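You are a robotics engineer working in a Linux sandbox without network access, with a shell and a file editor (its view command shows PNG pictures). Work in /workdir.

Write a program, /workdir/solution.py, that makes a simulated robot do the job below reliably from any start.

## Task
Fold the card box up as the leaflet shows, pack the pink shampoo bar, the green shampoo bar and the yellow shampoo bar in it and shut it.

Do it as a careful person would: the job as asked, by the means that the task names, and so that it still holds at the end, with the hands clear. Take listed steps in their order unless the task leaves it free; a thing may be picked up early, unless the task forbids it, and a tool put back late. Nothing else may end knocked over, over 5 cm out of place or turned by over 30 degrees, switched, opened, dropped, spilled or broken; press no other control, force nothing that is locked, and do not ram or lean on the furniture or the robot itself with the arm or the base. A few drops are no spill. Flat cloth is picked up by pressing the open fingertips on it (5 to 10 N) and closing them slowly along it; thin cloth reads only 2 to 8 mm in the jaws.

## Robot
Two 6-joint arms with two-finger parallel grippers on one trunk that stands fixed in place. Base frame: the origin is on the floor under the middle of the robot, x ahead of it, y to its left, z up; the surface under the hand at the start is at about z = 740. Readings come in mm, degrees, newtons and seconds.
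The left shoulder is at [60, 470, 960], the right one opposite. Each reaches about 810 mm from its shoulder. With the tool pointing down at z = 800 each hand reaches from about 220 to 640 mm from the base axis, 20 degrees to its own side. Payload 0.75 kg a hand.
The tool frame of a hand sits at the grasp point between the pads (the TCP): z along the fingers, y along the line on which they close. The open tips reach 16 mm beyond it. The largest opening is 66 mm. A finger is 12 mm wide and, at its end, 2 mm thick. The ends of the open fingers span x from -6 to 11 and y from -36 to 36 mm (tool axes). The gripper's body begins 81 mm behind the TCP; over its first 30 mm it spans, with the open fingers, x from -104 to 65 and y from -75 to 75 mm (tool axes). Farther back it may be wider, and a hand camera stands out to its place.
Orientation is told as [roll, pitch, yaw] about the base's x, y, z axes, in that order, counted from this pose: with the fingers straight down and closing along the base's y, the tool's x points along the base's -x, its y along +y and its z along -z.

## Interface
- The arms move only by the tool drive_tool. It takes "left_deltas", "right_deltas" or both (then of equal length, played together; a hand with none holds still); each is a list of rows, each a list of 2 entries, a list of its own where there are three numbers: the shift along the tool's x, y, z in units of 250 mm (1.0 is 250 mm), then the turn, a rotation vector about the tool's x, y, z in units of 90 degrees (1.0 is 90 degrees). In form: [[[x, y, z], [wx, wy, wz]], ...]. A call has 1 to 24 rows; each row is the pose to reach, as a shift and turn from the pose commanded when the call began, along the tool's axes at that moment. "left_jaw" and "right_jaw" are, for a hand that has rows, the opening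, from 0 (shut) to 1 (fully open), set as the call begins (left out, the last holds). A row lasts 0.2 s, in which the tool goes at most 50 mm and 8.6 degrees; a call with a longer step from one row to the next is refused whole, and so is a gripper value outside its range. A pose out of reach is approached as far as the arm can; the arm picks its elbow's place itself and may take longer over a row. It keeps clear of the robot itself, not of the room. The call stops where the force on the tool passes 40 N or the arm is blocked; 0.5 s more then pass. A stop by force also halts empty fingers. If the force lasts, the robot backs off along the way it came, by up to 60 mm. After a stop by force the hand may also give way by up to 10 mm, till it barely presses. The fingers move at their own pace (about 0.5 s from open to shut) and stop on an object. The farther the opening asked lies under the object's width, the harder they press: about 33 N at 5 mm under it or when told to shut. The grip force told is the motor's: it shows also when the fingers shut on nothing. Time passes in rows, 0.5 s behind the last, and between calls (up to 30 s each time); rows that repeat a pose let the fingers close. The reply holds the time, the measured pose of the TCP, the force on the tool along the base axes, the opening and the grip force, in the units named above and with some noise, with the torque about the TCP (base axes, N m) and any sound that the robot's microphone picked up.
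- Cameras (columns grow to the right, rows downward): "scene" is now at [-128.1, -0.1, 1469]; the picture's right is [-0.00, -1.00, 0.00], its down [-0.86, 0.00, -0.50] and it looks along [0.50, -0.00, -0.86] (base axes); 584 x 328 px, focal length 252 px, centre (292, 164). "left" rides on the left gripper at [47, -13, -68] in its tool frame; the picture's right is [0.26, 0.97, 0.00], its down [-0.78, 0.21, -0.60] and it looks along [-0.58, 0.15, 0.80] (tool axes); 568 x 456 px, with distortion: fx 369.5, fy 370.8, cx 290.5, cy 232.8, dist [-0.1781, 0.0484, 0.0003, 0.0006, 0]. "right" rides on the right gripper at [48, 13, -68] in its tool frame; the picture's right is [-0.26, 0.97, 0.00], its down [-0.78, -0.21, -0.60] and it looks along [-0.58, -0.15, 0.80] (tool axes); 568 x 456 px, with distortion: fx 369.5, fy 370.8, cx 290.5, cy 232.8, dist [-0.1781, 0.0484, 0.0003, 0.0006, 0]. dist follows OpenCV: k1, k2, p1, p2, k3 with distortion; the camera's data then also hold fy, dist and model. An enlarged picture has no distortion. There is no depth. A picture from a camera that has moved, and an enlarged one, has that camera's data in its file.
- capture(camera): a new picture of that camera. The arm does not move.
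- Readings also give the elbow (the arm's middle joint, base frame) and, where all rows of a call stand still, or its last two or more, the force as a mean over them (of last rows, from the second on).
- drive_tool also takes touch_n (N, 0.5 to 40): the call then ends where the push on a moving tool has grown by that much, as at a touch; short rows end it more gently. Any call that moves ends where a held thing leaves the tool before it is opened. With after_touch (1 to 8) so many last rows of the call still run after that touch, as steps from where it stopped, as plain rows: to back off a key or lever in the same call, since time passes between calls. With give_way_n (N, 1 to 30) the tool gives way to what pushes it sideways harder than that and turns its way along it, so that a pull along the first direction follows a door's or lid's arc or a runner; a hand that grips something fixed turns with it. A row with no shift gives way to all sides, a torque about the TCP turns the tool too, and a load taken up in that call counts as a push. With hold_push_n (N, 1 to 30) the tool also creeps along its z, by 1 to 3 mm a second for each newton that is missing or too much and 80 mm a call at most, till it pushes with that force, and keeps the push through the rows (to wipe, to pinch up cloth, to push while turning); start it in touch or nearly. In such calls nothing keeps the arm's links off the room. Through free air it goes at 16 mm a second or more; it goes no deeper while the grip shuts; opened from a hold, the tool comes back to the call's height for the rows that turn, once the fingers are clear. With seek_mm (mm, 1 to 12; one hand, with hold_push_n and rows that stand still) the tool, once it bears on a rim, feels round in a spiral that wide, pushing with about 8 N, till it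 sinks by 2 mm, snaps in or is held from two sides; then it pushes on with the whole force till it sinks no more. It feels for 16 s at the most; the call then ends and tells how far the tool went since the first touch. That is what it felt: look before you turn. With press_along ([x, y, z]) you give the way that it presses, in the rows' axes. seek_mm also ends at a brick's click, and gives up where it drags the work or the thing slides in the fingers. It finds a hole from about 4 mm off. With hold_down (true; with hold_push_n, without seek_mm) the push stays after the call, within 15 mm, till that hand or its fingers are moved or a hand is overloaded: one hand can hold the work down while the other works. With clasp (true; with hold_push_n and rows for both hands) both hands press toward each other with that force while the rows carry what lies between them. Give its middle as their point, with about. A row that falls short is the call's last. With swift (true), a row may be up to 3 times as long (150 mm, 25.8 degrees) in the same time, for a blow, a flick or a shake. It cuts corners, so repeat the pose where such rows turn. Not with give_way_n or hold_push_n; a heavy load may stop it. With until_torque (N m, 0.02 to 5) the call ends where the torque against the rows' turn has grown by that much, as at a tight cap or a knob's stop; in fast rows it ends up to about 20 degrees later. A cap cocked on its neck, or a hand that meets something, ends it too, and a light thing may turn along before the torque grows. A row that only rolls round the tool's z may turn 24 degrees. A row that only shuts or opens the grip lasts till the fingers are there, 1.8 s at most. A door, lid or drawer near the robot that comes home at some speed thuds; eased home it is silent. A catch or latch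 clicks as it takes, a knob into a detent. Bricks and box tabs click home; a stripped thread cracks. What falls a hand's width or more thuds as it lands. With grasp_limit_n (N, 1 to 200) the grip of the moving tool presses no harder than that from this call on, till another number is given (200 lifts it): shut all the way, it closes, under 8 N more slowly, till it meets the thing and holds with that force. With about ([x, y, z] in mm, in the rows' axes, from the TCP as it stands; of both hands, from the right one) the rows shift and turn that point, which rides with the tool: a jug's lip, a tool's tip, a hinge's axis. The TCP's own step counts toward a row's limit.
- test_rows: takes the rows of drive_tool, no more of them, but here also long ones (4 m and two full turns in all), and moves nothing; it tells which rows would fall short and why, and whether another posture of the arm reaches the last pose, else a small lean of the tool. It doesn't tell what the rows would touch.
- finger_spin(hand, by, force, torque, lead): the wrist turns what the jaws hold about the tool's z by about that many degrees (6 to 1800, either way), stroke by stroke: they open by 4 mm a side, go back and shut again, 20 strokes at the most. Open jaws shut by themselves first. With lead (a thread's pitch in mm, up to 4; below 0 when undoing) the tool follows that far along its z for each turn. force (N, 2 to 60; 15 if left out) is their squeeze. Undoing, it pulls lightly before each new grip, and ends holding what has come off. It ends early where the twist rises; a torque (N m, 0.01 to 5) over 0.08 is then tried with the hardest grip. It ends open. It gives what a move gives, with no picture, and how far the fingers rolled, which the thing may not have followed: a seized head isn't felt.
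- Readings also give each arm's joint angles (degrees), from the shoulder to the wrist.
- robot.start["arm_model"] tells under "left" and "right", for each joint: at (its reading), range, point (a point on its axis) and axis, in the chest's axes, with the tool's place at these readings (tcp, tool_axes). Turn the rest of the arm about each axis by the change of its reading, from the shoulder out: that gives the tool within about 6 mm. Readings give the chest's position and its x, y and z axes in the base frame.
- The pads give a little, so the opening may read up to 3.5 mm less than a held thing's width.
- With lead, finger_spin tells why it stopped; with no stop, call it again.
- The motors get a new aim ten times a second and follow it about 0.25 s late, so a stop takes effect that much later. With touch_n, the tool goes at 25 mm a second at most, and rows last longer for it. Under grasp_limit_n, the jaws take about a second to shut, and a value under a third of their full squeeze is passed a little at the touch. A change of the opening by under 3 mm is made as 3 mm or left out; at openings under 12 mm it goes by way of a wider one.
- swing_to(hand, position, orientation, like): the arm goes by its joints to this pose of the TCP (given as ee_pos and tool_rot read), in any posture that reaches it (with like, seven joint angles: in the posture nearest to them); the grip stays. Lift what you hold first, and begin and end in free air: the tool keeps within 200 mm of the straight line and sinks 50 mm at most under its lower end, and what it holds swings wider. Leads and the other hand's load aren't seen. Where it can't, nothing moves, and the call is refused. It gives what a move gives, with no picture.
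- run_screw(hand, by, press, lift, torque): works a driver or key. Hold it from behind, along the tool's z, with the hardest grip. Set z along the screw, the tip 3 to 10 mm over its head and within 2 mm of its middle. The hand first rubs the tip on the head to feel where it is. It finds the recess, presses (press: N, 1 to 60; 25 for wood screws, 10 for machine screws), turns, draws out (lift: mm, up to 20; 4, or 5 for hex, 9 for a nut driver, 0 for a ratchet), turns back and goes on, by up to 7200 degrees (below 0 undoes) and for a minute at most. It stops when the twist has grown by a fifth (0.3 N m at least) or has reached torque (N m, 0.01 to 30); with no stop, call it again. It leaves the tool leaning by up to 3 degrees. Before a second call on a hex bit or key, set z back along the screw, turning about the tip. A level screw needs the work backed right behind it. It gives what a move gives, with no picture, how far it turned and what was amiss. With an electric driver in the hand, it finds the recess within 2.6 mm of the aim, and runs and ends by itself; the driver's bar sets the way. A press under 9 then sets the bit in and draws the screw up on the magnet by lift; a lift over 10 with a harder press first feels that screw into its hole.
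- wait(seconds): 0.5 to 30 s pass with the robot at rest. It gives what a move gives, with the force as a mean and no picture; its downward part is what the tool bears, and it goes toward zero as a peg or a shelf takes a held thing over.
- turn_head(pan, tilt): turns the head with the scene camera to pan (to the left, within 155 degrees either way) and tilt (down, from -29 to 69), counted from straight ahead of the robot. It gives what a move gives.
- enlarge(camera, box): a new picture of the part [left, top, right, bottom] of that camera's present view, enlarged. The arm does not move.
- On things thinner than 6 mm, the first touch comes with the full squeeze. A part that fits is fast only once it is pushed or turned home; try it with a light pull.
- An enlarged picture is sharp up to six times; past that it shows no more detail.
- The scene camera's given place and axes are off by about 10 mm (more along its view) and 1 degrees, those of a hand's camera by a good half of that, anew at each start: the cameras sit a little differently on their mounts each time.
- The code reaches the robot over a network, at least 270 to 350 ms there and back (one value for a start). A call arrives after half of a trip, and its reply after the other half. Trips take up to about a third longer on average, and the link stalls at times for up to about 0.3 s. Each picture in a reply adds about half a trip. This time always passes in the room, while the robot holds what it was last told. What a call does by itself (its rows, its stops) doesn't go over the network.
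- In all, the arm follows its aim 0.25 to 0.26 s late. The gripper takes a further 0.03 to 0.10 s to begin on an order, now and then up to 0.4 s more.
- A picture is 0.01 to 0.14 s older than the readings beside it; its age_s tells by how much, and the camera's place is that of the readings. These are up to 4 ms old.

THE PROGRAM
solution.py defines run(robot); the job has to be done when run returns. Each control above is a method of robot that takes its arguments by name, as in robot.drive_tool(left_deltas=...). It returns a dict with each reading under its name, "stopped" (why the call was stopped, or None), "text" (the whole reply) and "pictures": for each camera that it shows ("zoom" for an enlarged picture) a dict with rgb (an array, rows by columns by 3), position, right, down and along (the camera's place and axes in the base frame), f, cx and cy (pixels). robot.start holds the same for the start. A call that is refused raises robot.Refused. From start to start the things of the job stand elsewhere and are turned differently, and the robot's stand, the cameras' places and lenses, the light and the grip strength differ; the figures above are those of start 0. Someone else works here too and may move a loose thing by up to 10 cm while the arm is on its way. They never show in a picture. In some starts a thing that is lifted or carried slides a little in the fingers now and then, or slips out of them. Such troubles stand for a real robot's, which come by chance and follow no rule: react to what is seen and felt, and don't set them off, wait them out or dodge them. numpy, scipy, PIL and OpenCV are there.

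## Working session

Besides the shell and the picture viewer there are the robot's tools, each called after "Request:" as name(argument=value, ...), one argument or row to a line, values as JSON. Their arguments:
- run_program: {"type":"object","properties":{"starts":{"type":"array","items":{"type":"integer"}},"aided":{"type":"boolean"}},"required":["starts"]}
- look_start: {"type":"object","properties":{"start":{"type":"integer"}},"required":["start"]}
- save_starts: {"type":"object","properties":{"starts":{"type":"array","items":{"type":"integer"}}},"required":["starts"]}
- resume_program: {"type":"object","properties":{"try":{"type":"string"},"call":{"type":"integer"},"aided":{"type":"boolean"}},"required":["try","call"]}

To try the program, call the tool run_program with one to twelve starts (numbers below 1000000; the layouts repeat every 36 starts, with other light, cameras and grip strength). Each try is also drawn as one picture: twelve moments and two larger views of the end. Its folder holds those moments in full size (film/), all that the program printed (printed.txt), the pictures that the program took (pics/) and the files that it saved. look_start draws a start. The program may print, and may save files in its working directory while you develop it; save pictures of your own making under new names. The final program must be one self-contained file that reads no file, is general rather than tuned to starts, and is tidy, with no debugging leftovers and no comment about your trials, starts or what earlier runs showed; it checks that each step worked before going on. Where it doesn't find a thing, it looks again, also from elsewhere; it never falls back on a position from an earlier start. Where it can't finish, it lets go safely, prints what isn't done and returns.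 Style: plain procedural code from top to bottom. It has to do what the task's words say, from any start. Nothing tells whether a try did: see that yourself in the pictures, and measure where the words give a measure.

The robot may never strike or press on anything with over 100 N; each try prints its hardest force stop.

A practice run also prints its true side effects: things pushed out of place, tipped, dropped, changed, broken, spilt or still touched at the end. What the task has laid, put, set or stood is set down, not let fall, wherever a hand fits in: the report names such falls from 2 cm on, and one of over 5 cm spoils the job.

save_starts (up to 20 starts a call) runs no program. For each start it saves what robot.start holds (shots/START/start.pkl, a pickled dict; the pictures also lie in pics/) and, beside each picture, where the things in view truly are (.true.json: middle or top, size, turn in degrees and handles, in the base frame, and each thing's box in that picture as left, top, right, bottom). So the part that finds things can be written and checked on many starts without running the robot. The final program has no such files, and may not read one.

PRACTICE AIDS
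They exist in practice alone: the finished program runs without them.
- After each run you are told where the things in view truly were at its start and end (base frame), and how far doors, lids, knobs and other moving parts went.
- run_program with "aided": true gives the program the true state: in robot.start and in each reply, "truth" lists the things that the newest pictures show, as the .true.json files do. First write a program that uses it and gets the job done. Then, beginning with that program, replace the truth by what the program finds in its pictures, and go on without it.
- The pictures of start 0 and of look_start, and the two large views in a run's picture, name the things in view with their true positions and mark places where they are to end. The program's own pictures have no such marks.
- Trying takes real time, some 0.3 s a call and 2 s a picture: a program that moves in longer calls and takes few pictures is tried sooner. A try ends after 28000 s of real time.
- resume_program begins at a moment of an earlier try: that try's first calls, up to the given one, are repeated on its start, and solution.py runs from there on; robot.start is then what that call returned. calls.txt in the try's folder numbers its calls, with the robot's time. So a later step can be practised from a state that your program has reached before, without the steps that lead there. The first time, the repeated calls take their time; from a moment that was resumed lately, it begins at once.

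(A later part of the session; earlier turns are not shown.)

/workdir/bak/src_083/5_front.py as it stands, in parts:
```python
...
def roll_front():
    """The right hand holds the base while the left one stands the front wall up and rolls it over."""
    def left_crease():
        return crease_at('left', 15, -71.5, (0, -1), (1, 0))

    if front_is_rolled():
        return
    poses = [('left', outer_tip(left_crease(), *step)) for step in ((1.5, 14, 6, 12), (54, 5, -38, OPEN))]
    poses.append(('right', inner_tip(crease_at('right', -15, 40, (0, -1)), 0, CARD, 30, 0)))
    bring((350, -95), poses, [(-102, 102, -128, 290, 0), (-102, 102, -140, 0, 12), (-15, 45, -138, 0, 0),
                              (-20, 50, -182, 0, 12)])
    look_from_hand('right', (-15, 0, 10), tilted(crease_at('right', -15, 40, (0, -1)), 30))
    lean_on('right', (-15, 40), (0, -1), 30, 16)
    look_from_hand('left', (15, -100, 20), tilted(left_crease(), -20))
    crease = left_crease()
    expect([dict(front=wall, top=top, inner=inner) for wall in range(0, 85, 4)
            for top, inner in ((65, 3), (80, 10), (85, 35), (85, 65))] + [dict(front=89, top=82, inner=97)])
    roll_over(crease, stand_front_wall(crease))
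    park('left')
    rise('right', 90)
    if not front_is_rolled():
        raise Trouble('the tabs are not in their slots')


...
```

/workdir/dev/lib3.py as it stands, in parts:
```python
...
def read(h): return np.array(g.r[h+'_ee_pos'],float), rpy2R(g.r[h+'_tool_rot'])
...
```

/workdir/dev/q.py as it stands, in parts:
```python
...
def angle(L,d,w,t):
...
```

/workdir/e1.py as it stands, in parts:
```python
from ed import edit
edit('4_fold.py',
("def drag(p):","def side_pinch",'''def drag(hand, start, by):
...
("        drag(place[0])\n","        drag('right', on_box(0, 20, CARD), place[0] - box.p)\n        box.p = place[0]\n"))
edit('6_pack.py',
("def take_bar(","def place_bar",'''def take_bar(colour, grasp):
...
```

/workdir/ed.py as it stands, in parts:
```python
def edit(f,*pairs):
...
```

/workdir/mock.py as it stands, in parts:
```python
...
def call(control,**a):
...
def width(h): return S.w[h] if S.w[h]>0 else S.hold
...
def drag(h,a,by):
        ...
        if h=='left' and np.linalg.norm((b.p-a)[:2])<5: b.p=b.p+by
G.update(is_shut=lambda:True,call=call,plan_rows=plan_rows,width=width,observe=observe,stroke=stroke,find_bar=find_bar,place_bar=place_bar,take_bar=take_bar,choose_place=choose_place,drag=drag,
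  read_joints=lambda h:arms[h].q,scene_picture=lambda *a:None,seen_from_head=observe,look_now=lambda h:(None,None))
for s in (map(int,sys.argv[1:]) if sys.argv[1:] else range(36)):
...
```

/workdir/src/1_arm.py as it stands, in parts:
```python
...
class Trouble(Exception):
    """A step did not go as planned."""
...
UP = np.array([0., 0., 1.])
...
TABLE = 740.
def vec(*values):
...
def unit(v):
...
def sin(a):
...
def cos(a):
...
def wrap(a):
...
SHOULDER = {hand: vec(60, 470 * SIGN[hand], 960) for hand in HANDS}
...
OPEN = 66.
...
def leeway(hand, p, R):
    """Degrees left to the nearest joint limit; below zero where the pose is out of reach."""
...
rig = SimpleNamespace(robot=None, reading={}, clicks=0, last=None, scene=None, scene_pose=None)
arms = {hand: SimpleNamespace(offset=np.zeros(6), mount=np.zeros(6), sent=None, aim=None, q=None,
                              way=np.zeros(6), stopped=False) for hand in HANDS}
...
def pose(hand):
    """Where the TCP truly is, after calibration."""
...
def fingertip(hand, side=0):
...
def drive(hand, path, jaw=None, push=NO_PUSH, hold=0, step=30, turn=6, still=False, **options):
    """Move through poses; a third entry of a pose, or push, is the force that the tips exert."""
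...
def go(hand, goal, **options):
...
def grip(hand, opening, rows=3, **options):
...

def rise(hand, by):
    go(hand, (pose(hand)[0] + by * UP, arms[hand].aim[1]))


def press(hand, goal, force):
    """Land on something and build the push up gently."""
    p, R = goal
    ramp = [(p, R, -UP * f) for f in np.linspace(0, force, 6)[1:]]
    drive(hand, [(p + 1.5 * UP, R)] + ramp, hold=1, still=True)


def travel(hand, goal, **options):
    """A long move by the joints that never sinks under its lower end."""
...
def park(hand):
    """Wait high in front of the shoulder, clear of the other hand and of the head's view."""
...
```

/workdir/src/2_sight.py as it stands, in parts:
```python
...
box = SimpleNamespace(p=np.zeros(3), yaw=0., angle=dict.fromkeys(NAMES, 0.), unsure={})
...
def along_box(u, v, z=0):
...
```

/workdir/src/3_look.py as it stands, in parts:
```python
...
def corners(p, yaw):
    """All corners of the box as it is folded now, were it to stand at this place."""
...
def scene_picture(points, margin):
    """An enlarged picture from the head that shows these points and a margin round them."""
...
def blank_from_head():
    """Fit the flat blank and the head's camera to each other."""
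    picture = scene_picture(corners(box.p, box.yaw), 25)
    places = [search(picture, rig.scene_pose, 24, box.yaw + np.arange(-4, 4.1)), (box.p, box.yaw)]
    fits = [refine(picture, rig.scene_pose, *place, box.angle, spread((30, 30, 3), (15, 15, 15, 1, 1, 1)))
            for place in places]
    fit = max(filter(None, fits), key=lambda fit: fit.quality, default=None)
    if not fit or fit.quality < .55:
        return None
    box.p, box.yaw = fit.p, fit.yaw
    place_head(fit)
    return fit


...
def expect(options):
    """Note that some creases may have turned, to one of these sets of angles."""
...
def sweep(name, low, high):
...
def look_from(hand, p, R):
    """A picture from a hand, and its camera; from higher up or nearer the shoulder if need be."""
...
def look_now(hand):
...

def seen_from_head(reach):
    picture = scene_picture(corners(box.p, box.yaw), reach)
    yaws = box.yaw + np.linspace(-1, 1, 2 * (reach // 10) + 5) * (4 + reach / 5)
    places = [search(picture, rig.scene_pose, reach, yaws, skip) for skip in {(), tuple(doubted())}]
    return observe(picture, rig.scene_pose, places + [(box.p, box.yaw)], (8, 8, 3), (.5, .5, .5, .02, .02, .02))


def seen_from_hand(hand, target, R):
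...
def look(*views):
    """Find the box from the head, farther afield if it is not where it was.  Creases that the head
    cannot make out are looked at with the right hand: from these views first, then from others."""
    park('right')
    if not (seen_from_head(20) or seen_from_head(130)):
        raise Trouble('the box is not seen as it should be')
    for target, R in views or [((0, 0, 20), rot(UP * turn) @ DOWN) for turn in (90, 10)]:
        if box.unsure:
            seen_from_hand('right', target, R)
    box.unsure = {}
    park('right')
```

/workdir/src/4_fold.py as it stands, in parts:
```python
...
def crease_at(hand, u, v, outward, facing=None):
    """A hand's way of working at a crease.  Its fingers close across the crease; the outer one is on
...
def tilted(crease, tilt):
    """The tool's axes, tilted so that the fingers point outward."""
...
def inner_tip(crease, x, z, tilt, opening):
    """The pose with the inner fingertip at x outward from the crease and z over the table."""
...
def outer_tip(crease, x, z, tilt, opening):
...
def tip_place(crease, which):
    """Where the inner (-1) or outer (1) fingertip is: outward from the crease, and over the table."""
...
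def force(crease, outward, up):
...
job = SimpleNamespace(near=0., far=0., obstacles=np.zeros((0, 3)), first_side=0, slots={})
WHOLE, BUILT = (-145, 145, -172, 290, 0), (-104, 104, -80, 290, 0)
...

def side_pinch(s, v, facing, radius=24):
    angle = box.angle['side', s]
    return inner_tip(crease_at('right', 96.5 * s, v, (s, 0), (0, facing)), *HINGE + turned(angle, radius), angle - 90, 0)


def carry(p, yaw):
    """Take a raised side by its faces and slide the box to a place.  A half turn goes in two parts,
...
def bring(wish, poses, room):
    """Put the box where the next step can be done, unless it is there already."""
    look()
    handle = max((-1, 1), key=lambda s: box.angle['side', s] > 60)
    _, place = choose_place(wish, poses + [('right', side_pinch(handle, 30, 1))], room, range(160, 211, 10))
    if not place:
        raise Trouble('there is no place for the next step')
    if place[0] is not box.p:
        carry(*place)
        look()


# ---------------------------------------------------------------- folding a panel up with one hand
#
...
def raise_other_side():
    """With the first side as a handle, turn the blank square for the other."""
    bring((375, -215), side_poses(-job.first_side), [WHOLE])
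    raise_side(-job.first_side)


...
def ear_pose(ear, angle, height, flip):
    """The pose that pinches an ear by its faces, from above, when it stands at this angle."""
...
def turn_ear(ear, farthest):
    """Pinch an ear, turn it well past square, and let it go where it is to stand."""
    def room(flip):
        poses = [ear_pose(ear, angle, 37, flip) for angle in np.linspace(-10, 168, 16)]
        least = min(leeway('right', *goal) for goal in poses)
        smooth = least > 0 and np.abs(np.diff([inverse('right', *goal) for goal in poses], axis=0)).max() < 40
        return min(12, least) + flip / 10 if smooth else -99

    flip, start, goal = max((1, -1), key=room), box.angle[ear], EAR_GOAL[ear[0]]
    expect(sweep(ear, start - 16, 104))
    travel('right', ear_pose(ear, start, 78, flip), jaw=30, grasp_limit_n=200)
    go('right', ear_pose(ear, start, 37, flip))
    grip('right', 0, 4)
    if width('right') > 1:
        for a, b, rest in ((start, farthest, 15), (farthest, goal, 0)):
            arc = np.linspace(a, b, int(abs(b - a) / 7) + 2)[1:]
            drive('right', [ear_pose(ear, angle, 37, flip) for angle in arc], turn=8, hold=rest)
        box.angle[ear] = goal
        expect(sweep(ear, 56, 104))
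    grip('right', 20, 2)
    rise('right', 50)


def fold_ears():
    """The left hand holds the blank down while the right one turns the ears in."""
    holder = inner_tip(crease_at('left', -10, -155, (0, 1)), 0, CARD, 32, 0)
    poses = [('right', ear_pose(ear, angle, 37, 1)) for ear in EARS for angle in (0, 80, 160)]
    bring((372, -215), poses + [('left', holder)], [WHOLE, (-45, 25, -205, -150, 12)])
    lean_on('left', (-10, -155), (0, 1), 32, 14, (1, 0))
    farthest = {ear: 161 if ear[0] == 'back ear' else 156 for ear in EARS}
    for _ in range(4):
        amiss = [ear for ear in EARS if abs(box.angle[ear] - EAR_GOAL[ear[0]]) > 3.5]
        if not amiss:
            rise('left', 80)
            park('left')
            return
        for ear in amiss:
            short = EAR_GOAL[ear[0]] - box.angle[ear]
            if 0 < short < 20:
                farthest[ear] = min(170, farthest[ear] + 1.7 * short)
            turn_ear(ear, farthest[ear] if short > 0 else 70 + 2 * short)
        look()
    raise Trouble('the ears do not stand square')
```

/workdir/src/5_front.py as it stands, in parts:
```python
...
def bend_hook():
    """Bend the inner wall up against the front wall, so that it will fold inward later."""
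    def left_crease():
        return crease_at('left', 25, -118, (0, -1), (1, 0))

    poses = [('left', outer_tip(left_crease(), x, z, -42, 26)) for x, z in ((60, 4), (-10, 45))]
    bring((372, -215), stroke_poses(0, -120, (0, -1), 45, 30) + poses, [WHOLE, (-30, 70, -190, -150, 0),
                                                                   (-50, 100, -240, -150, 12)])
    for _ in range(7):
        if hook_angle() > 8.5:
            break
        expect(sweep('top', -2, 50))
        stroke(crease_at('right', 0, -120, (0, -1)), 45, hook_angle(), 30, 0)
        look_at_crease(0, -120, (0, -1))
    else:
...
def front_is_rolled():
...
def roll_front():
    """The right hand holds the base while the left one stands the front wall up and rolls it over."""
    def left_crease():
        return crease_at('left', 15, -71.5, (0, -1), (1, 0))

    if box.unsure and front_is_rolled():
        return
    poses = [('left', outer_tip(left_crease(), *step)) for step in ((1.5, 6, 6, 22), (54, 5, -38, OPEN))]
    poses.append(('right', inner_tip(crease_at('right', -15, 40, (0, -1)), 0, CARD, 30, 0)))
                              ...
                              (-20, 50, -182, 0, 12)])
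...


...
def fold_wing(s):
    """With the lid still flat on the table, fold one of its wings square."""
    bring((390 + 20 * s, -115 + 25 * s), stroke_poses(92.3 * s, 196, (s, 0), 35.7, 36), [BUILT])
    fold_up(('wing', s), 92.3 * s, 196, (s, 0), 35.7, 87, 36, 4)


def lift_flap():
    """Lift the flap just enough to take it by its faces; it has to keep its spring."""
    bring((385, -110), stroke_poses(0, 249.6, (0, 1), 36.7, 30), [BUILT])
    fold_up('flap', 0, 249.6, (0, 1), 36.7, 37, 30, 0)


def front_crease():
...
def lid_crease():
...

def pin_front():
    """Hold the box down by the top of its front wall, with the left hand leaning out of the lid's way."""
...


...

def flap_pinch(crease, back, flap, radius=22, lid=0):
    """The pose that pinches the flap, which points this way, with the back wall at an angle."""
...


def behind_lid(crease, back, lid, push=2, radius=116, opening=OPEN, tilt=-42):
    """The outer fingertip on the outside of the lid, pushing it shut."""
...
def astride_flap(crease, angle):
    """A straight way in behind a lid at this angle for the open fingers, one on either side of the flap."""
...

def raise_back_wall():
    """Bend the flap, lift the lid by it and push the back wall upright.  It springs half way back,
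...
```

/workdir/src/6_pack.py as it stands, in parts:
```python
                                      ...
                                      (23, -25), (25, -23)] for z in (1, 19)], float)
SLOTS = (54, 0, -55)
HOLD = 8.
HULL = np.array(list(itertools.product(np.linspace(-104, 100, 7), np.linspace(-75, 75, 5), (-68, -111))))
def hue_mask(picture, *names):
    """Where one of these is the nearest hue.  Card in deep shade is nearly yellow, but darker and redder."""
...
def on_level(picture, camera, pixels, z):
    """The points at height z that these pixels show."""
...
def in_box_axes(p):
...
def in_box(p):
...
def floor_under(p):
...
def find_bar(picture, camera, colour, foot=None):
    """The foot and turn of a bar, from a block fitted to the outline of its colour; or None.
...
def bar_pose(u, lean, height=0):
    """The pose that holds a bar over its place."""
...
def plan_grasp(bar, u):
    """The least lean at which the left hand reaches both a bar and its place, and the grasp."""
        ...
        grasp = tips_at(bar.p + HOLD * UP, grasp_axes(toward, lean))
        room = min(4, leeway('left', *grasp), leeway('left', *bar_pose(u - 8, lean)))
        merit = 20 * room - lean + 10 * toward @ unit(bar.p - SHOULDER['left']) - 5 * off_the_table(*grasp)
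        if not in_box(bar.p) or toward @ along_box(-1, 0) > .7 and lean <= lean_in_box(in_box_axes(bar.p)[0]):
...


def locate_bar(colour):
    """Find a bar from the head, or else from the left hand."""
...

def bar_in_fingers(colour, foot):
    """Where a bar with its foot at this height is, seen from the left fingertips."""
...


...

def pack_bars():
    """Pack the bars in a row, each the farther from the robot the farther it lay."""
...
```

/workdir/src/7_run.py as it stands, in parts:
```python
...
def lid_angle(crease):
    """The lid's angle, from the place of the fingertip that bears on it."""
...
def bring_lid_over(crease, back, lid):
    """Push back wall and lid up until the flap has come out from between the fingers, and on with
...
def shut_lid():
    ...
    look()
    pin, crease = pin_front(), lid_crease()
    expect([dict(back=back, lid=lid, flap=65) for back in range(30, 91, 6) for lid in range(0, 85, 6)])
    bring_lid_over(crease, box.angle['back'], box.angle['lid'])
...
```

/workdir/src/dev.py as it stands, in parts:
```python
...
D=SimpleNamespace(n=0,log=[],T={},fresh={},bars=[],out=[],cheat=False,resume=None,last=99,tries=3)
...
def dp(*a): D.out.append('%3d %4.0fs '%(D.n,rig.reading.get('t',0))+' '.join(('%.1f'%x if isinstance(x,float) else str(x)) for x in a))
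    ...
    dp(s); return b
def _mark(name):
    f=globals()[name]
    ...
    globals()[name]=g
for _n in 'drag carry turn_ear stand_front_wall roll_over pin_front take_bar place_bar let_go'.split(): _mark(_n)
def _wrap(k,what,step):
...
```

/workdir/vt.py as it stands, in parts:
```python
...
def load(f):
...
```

```bash
cd /workdir && export OMP_NUM_THREADS=1 OPENBLAS_NUM_THREADS=1 && cat > e.py <<'EOF'
from ed import edit
edit('1_arm.py',("def rise(hand, by):","def press(",'''def within_reach(hand, p, R):
    """A pose, drawn toward the shoulder as far as need be."""
    inward = unit((SHOULDER[hand] - p) * (1, 1, 0))
    return next((p + inward * d for d in range(0, 100, 4) if leeway(hand, p + inward * d, R) > .5), p), R


def rise(hand, by):
    go(hand, within_reach(hand, pose(hand)[0] + by * UP, arms[hand].aim[1]))


'''))
edit('3_look.py',("def seen_from_head(reach):","    places = [search",'''def seen_from_head(reach, turn):
    picture = scene_picture(corners(box.p, box.yaw), reach)
    yaws = box.yaw + np.arange(-turn, turn + 1, 2.)
'''),
("seen_from_head(20) or seen_from_head(130))","seen_from_head(20, 8) or seen_from_head(130, 30) or seen_from_head(160, 120))"))
edit('4_fold.py',
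("def side_pinch(s, v, facing, radius=24):","def side_pinch(s, v, facing, radius=28):"),
('''    """Put the box where the next step can be done, unless it is there already."""
    look()
''','''    """Put the box where the next step can be done, unless it is there already."""
'''),
('''    if place[0] is not box.p:
        carry(*place)
        look()
''','''    if place[0] is not box.p:
        carry(*place)
        look()
        if np.linalg.norm(box.p - place[0]) > 20 or abs(wrap(box.yaw - place[1])) > 8:
            raise Trouble('the box did not come along')
'''),
('''    bring((375, -215), side_poses''','''    look()
    bring((375, -215), side_poses'''),
('''    holder = inner_tip(crease_at('left', -10''','''    look()
    holder = inner_tip(crease_at('left', -10'''),
("ear_pose(ear, start, 78, flip), jaw=30","ear_pose(ear, start, 78, flip), jaw=44"))
edit('5_front.py',
('''    poses = [('left', outer_tip(left_crease(), x, z, -42, 26))''','''    look()
    poses = [('left', outer_tip(left_crease(), x, z, -42, 26))'''),
("    if box.unsure and front_is_rolled():","    if front_is_rolled():"),
('''    bring((390 + 20 * s''','''    look()
    bring((390 + 20 * s'''),
('''    bring((385, -110)''','''    look()
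    bring((385, -110)'''),
("def pin_front():","def flap_pinch(",'''def pin_front(over):
    """Hold the box down by its front wall, with the left hand leaning out of the lid's way.  The tip
    stands on the wall, or reaches this far over it so that the finger bears with its back."""
    seen_from_hand('left', (0, -40, 30), tilted(front_crease(), -40))
    crease, z = front_crease(), 48 - over / 4
    travel('left', outer_tip(crease, 0, 110, -46, 9), jaw=9, grasp_limit_n=200)
    go('left', outer_tip(crease, -over, z + 7, -46, 9), step=15)
    press('left', outer_tip(crease, -over, z, -46, 9), 9)
    if tip_place(crease, 1)[1] < z - 4 - over / 4:
        raise Trouble('the top of the front wall was missed')
    return crease


def unpin_front(crease):
    drive('left', [outer_tip(crease, x, z, -42, width('left')) for x, z in ((8, 57), (80, 95))])


'''),
("def raise_back_wall():",None,'''def packing_poses():
    """The poses of packing and shutting that ask most of the arms."""
    poses = [('left', bar_pose(u - 8, lean, height)) for u, lean in zip(SLOTS, (14, 26, 32)) for height in (0, 60)]
    return poses + [('left', outer_tip(front_crease(), 0, 48, -29, 9)),
                    ('right', behind_lid(lid_crease(), 90, 80, 0, 80, 0, -46)[:2])]


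def bring_to_pack(*more):
    bring((max(330, job.near + 70), -60), packing_poses() + list(more), [BUILT, (-40, 40, -100, 0, 12)])


def keep_in_reach():
    """Look at the built box, and fetch it back if it has been pushed too far."""
    look()
    if min(leeway(hand, *goal) for hand, goal in packing_poses()) < 0:
        bring_to_pack()


def raise_back_wall():
    """Bend the flap, lift the lid by it and push the back wall upright.  It springs half way back,
    which leaves the box open for packing."""
    look()
    bring_to_pack(('right', flap_pinch(lid_crease(), 0, 40)), ('right', flap_pinch(lid_crease(), 66, 133)))
    back, lid = box.angle['back'], box.angle['lid']
    if back > 33:
        return
    pin, crease, flap = pin_front(15), lid_crease(), back + lid + box.angle['flap']
    expect([dict(back=a, lid=b) for a in range(0, 60, 3) for b in (0, 25)])
    expect(sweep('flap', 30, 80))
    travel('right', flap_pinch(crease, back, flap, 80, lid), jaw=34, grasp_limit_n=200)
    go('right', flap_pinch(crease, back, flap, lid=lid))
    grip('right', 0, 4)
    if width('right') < 1:
        raise Trouble('the flap was missed')
    drive('right', [flap_pinch(crease, back, a) for a in np.linspace(flap, min(133, back + 122), 9)[1:]], hold=8)
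    go('right', flap_pinch(crease, back, back + 90))
    drive('right', [flap_pinch(crease, a, 67 + a) for a in np.linspace(back, 66, 9)], hold=10)
    drive('right', [flap_pinch(crease, a, 67 + a) for a in (52, 34)])
    grip('right', OPEN)
    rise('right', 45)
    upright = [behind_lid(crease, a, 10) for a in range(30, 91, 10)] + [behind_lid(crease, 90, 15)]
    drive('right', astride_flap(crease, 28) + upright, hold=10)
    drive('right', [behind_lid(crease, a, 5) for a in range(80, 29, -10)] + astride_flap(crease, 37)[::-1])
    unpin_front(pin)
    park('left')
    look()
    if box.angle['back'] < 24:
        raise Trouble('the back wall did not rise')
'''))
edit('6_pack.py',
("SLOTS = (54, 0, -55)\nHOLD = 8.","SLOTS = (53, 1, -50)\nHOLD = 6."),
('''        room = min(4, leeway('left', *grasp), leeway('left', *bar_pose(u - 8, lean)))
''','''        poses = grasp, (grasp[0] - 70 * grasp[1][:, 2], grasp[1]), bar_pose(u - 8, lean), bar_pose(u - 8, lean, 60)
        room = min(4, *(leeway('left', *goal) for goal in poses))
'''),
("def bar_in_fingers(","def pack_bars(",'''def bar_in_fingers(view, colour, foot):
    """Where a bar with its foot at this height is, seen from the left fingertips."""
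    bar = find_bar(*view, colour, foot)
    return bar and (bar.p - fingertip('left')) * (1, 1, 0)


def colour_in_fingers(view, colour):
    """Which pixels of the left hand's picture show this colour close to its fingertips."""
    mask, tips = hue_mask(view[0], colour) > 0, fingertip('left')
    points = on_level(*view, np.dstack(np.indices(mask.shape)[::-1]), tips[2] + 12)
    return mask & (np.linalg.norm(points - tips, axis=2) < 42)


def holds_bar():
    return 42 < width('left') < 55


def check_hold(colour, before):
    """Look whether a bar still lies in the fingers as it did before.  Returns that view."""
    view = look_now('left')
    if not holds_bar() or colour_in_fingers(view, colour)[before].sum() < .65 * before.sum():
        raise Trouble('it has slipped')
    return view


def take_bar(colour, grasp):
    """Grip a bar by its sides, unless it is no longer where it was."""
    p, R = grasp
    travel('left', (p - 70 * R[:, 2], R), jaw=OPEN, grasp_limit_n=15)
    go('left', grasp, step=20, hold=1)
    offset = bar_in_fingers(look_now('left'), colour, floor_under(fingertip('left')))
    if offset is None or np.linalg.norm(offset) > 9:
        return False
    grip('left', 0, 6)
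    return holds_bar()


def place_bar(colour, u, lean):
    """Carry a held bar low over the table and lift it over the wall.  It goes down clear of its
    neighbour, then up to that and onto the base."""
    (p, R), tips, seen = arms['left'].aim, fingertip('left'), colour_in_fingers(look_now('left'), colour)
    held_at, clear = tips[2] - floor_under(tips), u - 9 * (u < 30)
    over, R_over = bar_pose(clear, lean, 60)
    go('left', (p + 32 * R[:, 2] / R[2, 2], R))
    if not in_box(p):
        before = over + along_box(0, -120)
        if holds_bar() and (p - before) @ along_box(0, -1) > 0:
            travel('left', (vec(*before[:2], p[2] + 32), R_over))
        rise('left', over[2] - pose('left')[0][2])
        check_hold(colour, seen)
        travel('left', (over, R_over))
    go('left', bar_pose(clear, lean, 30), hold=1)
    offset = bar_in_fingers(check_hold(colour, seen), colour, fingertip('left')[2] - held_at)
    shift = 0 if offset is None else np.clip(offset @ along_box(1, 0), -14, 14)
    steps = [bar_pose(at - shift, lean, height)[0] for at, height in ((clear, 30), (clear, 7), (u, 7), (u, 0))]
    drive('left', [(step, R_over) for step in steps], push=-UP, step=10, hold=1)


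def put_back(grasp):
    """Return a bar to where it was taken, high enough for one that hangs askew."""
    rise('left', TABLE + 95 - fingertip('left')[2])
    travel('left', within_reach('left', grasp[0] + 75 * UP, grasp[1]))
    go('left', grasp, step=12, hold=1)


def pack_bar(colour, u):
    """Put a bar in its place, and again until it is seen there."""
    for attempt in range(8):
        bar = locate_bar(colour)
        park('left')
        keep_in_reach()
        if in_box(bar.p):
            bar = find_bar(scene_picture(corners(box.p, box.yaw), 20), rig.scene_pose, colour)
        else:
            p, R = plan_grasp(bar, u)[1]
            bar = find_bar(*look_from('left', p - 100 * R[:, 2], R), colour)
        if not bar:
            continue
        if np.all(np.abs(in_box_axes(bar.p)[:2] - (u, 0)) < (6 + attempt / 2, 20)):
            return
        lean, grasp = plan_grasp(bar, u)
        if leeway('left', *grasp) < 2 and not in_box(bar.p):
            drag('left', bar.p + 22 * UP, 75 * unit((job.obstacles.mean(0) - bar.p) * (1, 1, 0)))
            continue
        if take_bar(colour, grasp):
            try:
                place_bar(colour, u, lean)
            except Trouble as trouble:
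                print(f'Carrying the {colour} bar: {trouble}.')
                if holds_bar():
                    put_back(grasp)
        grip('left', 60)
        rise('left', 90)
    raise Trouble(f'the {colour} bar is not in its place')


'''))
edit('7_run.py',("    look()\n    pin, crease = pin_front()","    park('right')\n    call('wait'",'''    keep_in_reach()
    pin, crease = pin_front(0), lid_crease()
    expect([dict(back=back, lid=lid, flap=68) for back in range(30, 91, 6) for lid in range(0, 85, 6)])
    bring_lid_over(crease, box.angle['back'], box.angle['lid'])
    holding = force(pin, -4, -10)
    drive('left', [outer_tip(pin, 0, 48, -tilt, 9) for tilt in (40, 34, 29)], push=holding)
    for lid, push in ((68, 3), (74, 4), (78, 5)):
        go('right', behind_lid(crease, 90, lid, push, 80, 0, -46))
    for opening, tilt in ((9, 29), (13, 34), (17, 38), (22, 41)):
        if lid_angle(crease) > 77:
            break
        go('left', outer_tip(pin, 0, 48, -tilt, opening), jaw=opening, push=holding, hold=1)
        go('right', behind_lid(crease, 90, lid_angle(crease) + 7, 5, 80, 0, -46), hold=1)
    go('left', outer_tip(pin, 0, 48, -40, 0), jaw=0, push=-8 * UP)
    unpin_front(pin)
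    park('left')
    if lid_angle(crease) > 75:
        drive('right', [behind_lid(crease, 90, 84, 5, 80, 0, -46), behind_lid(crease, 90, 90, 6, 80, 0, -46)], hold=15)
    for by in (10, 30, 80):
        rise('right', by)
'''))
edit('dev.py',("def _mark(name):",'''_cif=colour_in_fingers
def colour_in_fingers(view,colour):
    m=_cif(view,colour)
    if traceback.extract_stack(limit=2)[0].name=='check_hold': dp('HOLD %.2f of %d, now %d'%(m[D.seen].sum()/max(1,D.seen.sum()),D.seen.sum(),m.sum()))
    else: D.seen=m
    return m
def _mark(name):'''),("place_bar let_go","place_bar put_back let_go"))
EOF
python3 e.py && python3 - <<'EOF'
s=open('/workdir/mock.py').read()
s=s.replace("G.update(is_shut","G.update(colour_in_fingers=lambda *a:np.ones(3,bool),lid_angle=lambda c:80,is_shut").replace("look_now=lambda h:(None,None)","look_now=lambda h:(None,None)")
open('/workdir/mock.py','w').write(s)
EOF
python3 mock.py 0 4 14 17 19 27 31 | cut -c1-260
```

```text
0 381,-84,2 near 237 far 536 | drag 340,-219 | 400,-220,0 | . | . | 350,-90,0 | 370,-120,0 | 410,-90,0 | 380,-110,0 | 330,-60,0 | l0 l4 l20 | OK 
4 409,-84,22 near 239 far 625 | drag 347,-218 | 400,-220,0 | . | . | 350,-90,0 | 370,-120,0 | 410,-90,0 | 380,-110,0 | 330,-60,0 | l0 l4 l20 | OK 
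14 378,-183,-13 near 201 far 550 | drag 335,-219 | 400,-220,0 | . | . | 350,-90,0 | 370,-120,0 | 410,-90,0 | 380,-110,0 | 330,-60,0 | l0 l4 l20 | OK 
17 323,-81,-170 near 157 far 512 | drag 336,-180 | 370,-220,0 | . | . | 350,-90,0 | 370,-120,0 | 410,-90,0 | 380,-110,0 | 330,-60,0 | l0 l4 l20 | OK 
19 419,-299,-2 near 275 far 574 | drag 339,-269 | 430,-250,0 | 350,-250,0 | 340,-250,0 | 320,-90,10!71 | 370,-160,-10 | 420,-160,0 | . | 330,-80,-10!61 | l0 l16 l32 | OK  jump5@5
27 398,-26,8 near 244 far 568 | drag 342,-219 | 400,-220,0 | . | . | 350,-90,0 | 370,-120,0 | 410,-90,0 | 380,-110,0 | 330,-60,0 | l0 l4 l20 | OK 
31 314,-134,2 near 170 far 512 | drag 340,-219 | 390,-220,-10 | 370,-220,0 | . | 330,-100,0 | 370,-120,0 | 410,-90,0 | 380,-110,0 | 330,-60,0 | l0 l12 drag 582,106 l20 | OK 
```

```bash
cd /workdir && export OMP_NUM_THREADS=1 OPENBLAS_NUM_THREADS=1 && python3 build.py dev tries=6 && python3 - <<'EOF'
import json,numpy as np
for s in range(36):
    T={}
    for c in ('scene','left','right'):
        for t in json.load(open(f'shots/{s}/pics/000_{c}.true.json'))['things']: T.setdefault(t['name'],t)
    d=T.get('drying board'); b=T['card box']
    if d:
        a=np.radians(d['yaw']); R=np.array([[np.cos(a),-np.sin(a)],[np.sin(a),np.cos(a)]]); c=np.array([[x*d['size'][0]/2,y*d['size'][1]/2] for x in(-1,1) for y in(-1,1)])@R.T+d['centre'][:2]
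        print(s,'box',b['centre'][:2],round(b['yaw']),'board',d['centre'][:2],round(d['yaw']),'ymin %d at x %d'%(c[:,1].min(),c[c[:,1].argmin(),0]))
EOF
```

```text
2013 lines
0 box [381.0, -84.0] -178 board [499.0, 220.0] 65 ymin 110 at x 602
1 box [337.0, -182.0] 177 board [411.0, 175.0] 148 ymin 27 at x 383
2 box [352.0, -143.0] -175 board [431.0, 192.0] 26 ymin 42 at x 442
5 box [345.0, -258.0] -147 board [428.0, 122.0] -68 ymin 18 at x 318
6 box [305.0, -66.0] 146 board [440.0, 285.0] -104 ymin 197 at x 562
7 box [339.0, -206.0] 160 board [561.0, 153.0] -1 ymin 12 at x 613
8 box [400.0, 9.0] 172 board [386.0, 325.0] -108 ymin 229 at x 502
9 box [318.0, -173.0] 176 board [420.0, 193.0] -11 ymin 45 at x 447
10 box [337.0, -142.0] -168 board [482.0, 256.0] -154 ymin 106 at x 493
11 box [411.0, -40.0] -161 board [448.0, 248.0] 115 ymin 138 at x 344
12 box [361.0, -182.0] -24 board [436.0, 215.0] 100 ymin 136 at x 307
13 box [353.0, -141.0] 150 board [495.0, 212.0] 114 ymin 104 at x 389
14 box [378.0, -183.0] 167 board [502.0, 161.0] 112 ymin 57 at x 392
15 box [452.0, -86.0] -150 board [467.0, 179.0] -86 ymin 114 at x 331
16 box [399.0, -133.0] 168 board [431.0, 208.0] 5 ymin 63 at x 388
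17 box [323.0, -81.0] 10 board [519.0, 272.0] 114 ymin 164 at x 413
19 box [419.0, -299.0] 178 board [395.0, 71.0] 14 ymin -78 at x 375
20 box [332.0, -37.0] -141 board [428.0, 394.0] -97 ymin 322 at x 560
21 box [367.0, -77.0] 153 board [501.0, 259.0] -64 ymin 148 at x 399
22 box [275.0, -122.0] 177 board [422.0, 199.0] 11 ymin 51 at x 394
23 box [339.0, -200.0] 158 board [414.0, 165.0] -83 ymin 93 at x 281
24 box [344.0, -198.0] -179 board [436.0, 225.0] -67 ymin 119 at x 328
25 box [290.0, -9.0] 164 board [525.0, 255.0] 73 ymin 161 at x 642
26 box [374.0, -177.0] -20 board [425.0, 279.0] -93 ymin 216 at x 561
27 box [398.0, -26.0] -172 board [340.0, 348.0] 178 ymin 206 at x 390
29 box [387.0, -220.0] -166 board [414.0, 156.0] 139 ymin 14 at x 363
30 box [292.0, -107.0] 145 board [516.0, 165.0] 118 ymin 50 at x 418
32 box [301.0, -228.0] 179 board [445.0, 175.0] 17 ymin 25 at x 433
33 box [424.0, -173.0] 158 board [548.0, 136.0] 96 ymin 66 at x 414
35 box [316.0, -56.0] 160 board [369.0, 282.0] -30 ymin 133 at x 346
```

View /workdir/shots/19/pics/000_scene.png

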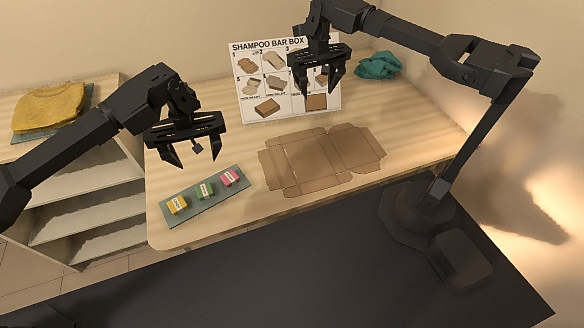

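```bash
cd /workdir && ls && head -c 600 solution.py && wc -l src/*.py
```

```text
b1.py
b2.py
b3.py
b4.py
bak
build.py
cal.pkl
dbg.py
dev
e.py
e1.py
ed.py
geo.py
h1.py
lay.py
m.png
mock.py
mont.py
mv.py
p1.py
pics
res.py
runs
shots
solution.py
src
st.py
start0
t.py
t10.py
t11.py
t12.py
t13.py
t14.py
t15.py
t16.py
t17.py
t18.py
t19.py
t2.py
t20.py
t21.py
t22.py
t23.py
t24.py
t3.py
t4.py
t5.py
t6.py
t7.py
t8.py
t9.py
top.py
v1.py
v2.py
v3.py
vt.py
"""Fold the card box as its leaflet shows, pack the three shampoo bars in it and shut it.

Lengths are in mm, angles in degrees and forces in newtons.  A pose is (position, rotation matrix).
The box frame lies in the middle of the base on the table: u runs along the front wall, v toward
the lid and z up.
"""
import itertools
import warnings
from types import SimpleNamespace

import cv2
import numpy as np
from scipy.optimize import least_squares
from scipy.spatial.transform import Rotation


class Trouble(Exception):
    """A step did not go as planned."""


# ----------------------------------  318 src/1_arm.py
  342 src/2_sight.py
  252 src/3_look.py
  365 src/4_fold.py
  247 src/5_front.py
  258 src/6_pack.py
  130 src/7_run.py
  100 src/dev.py
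   13 src/x1.py
 2025 total
```

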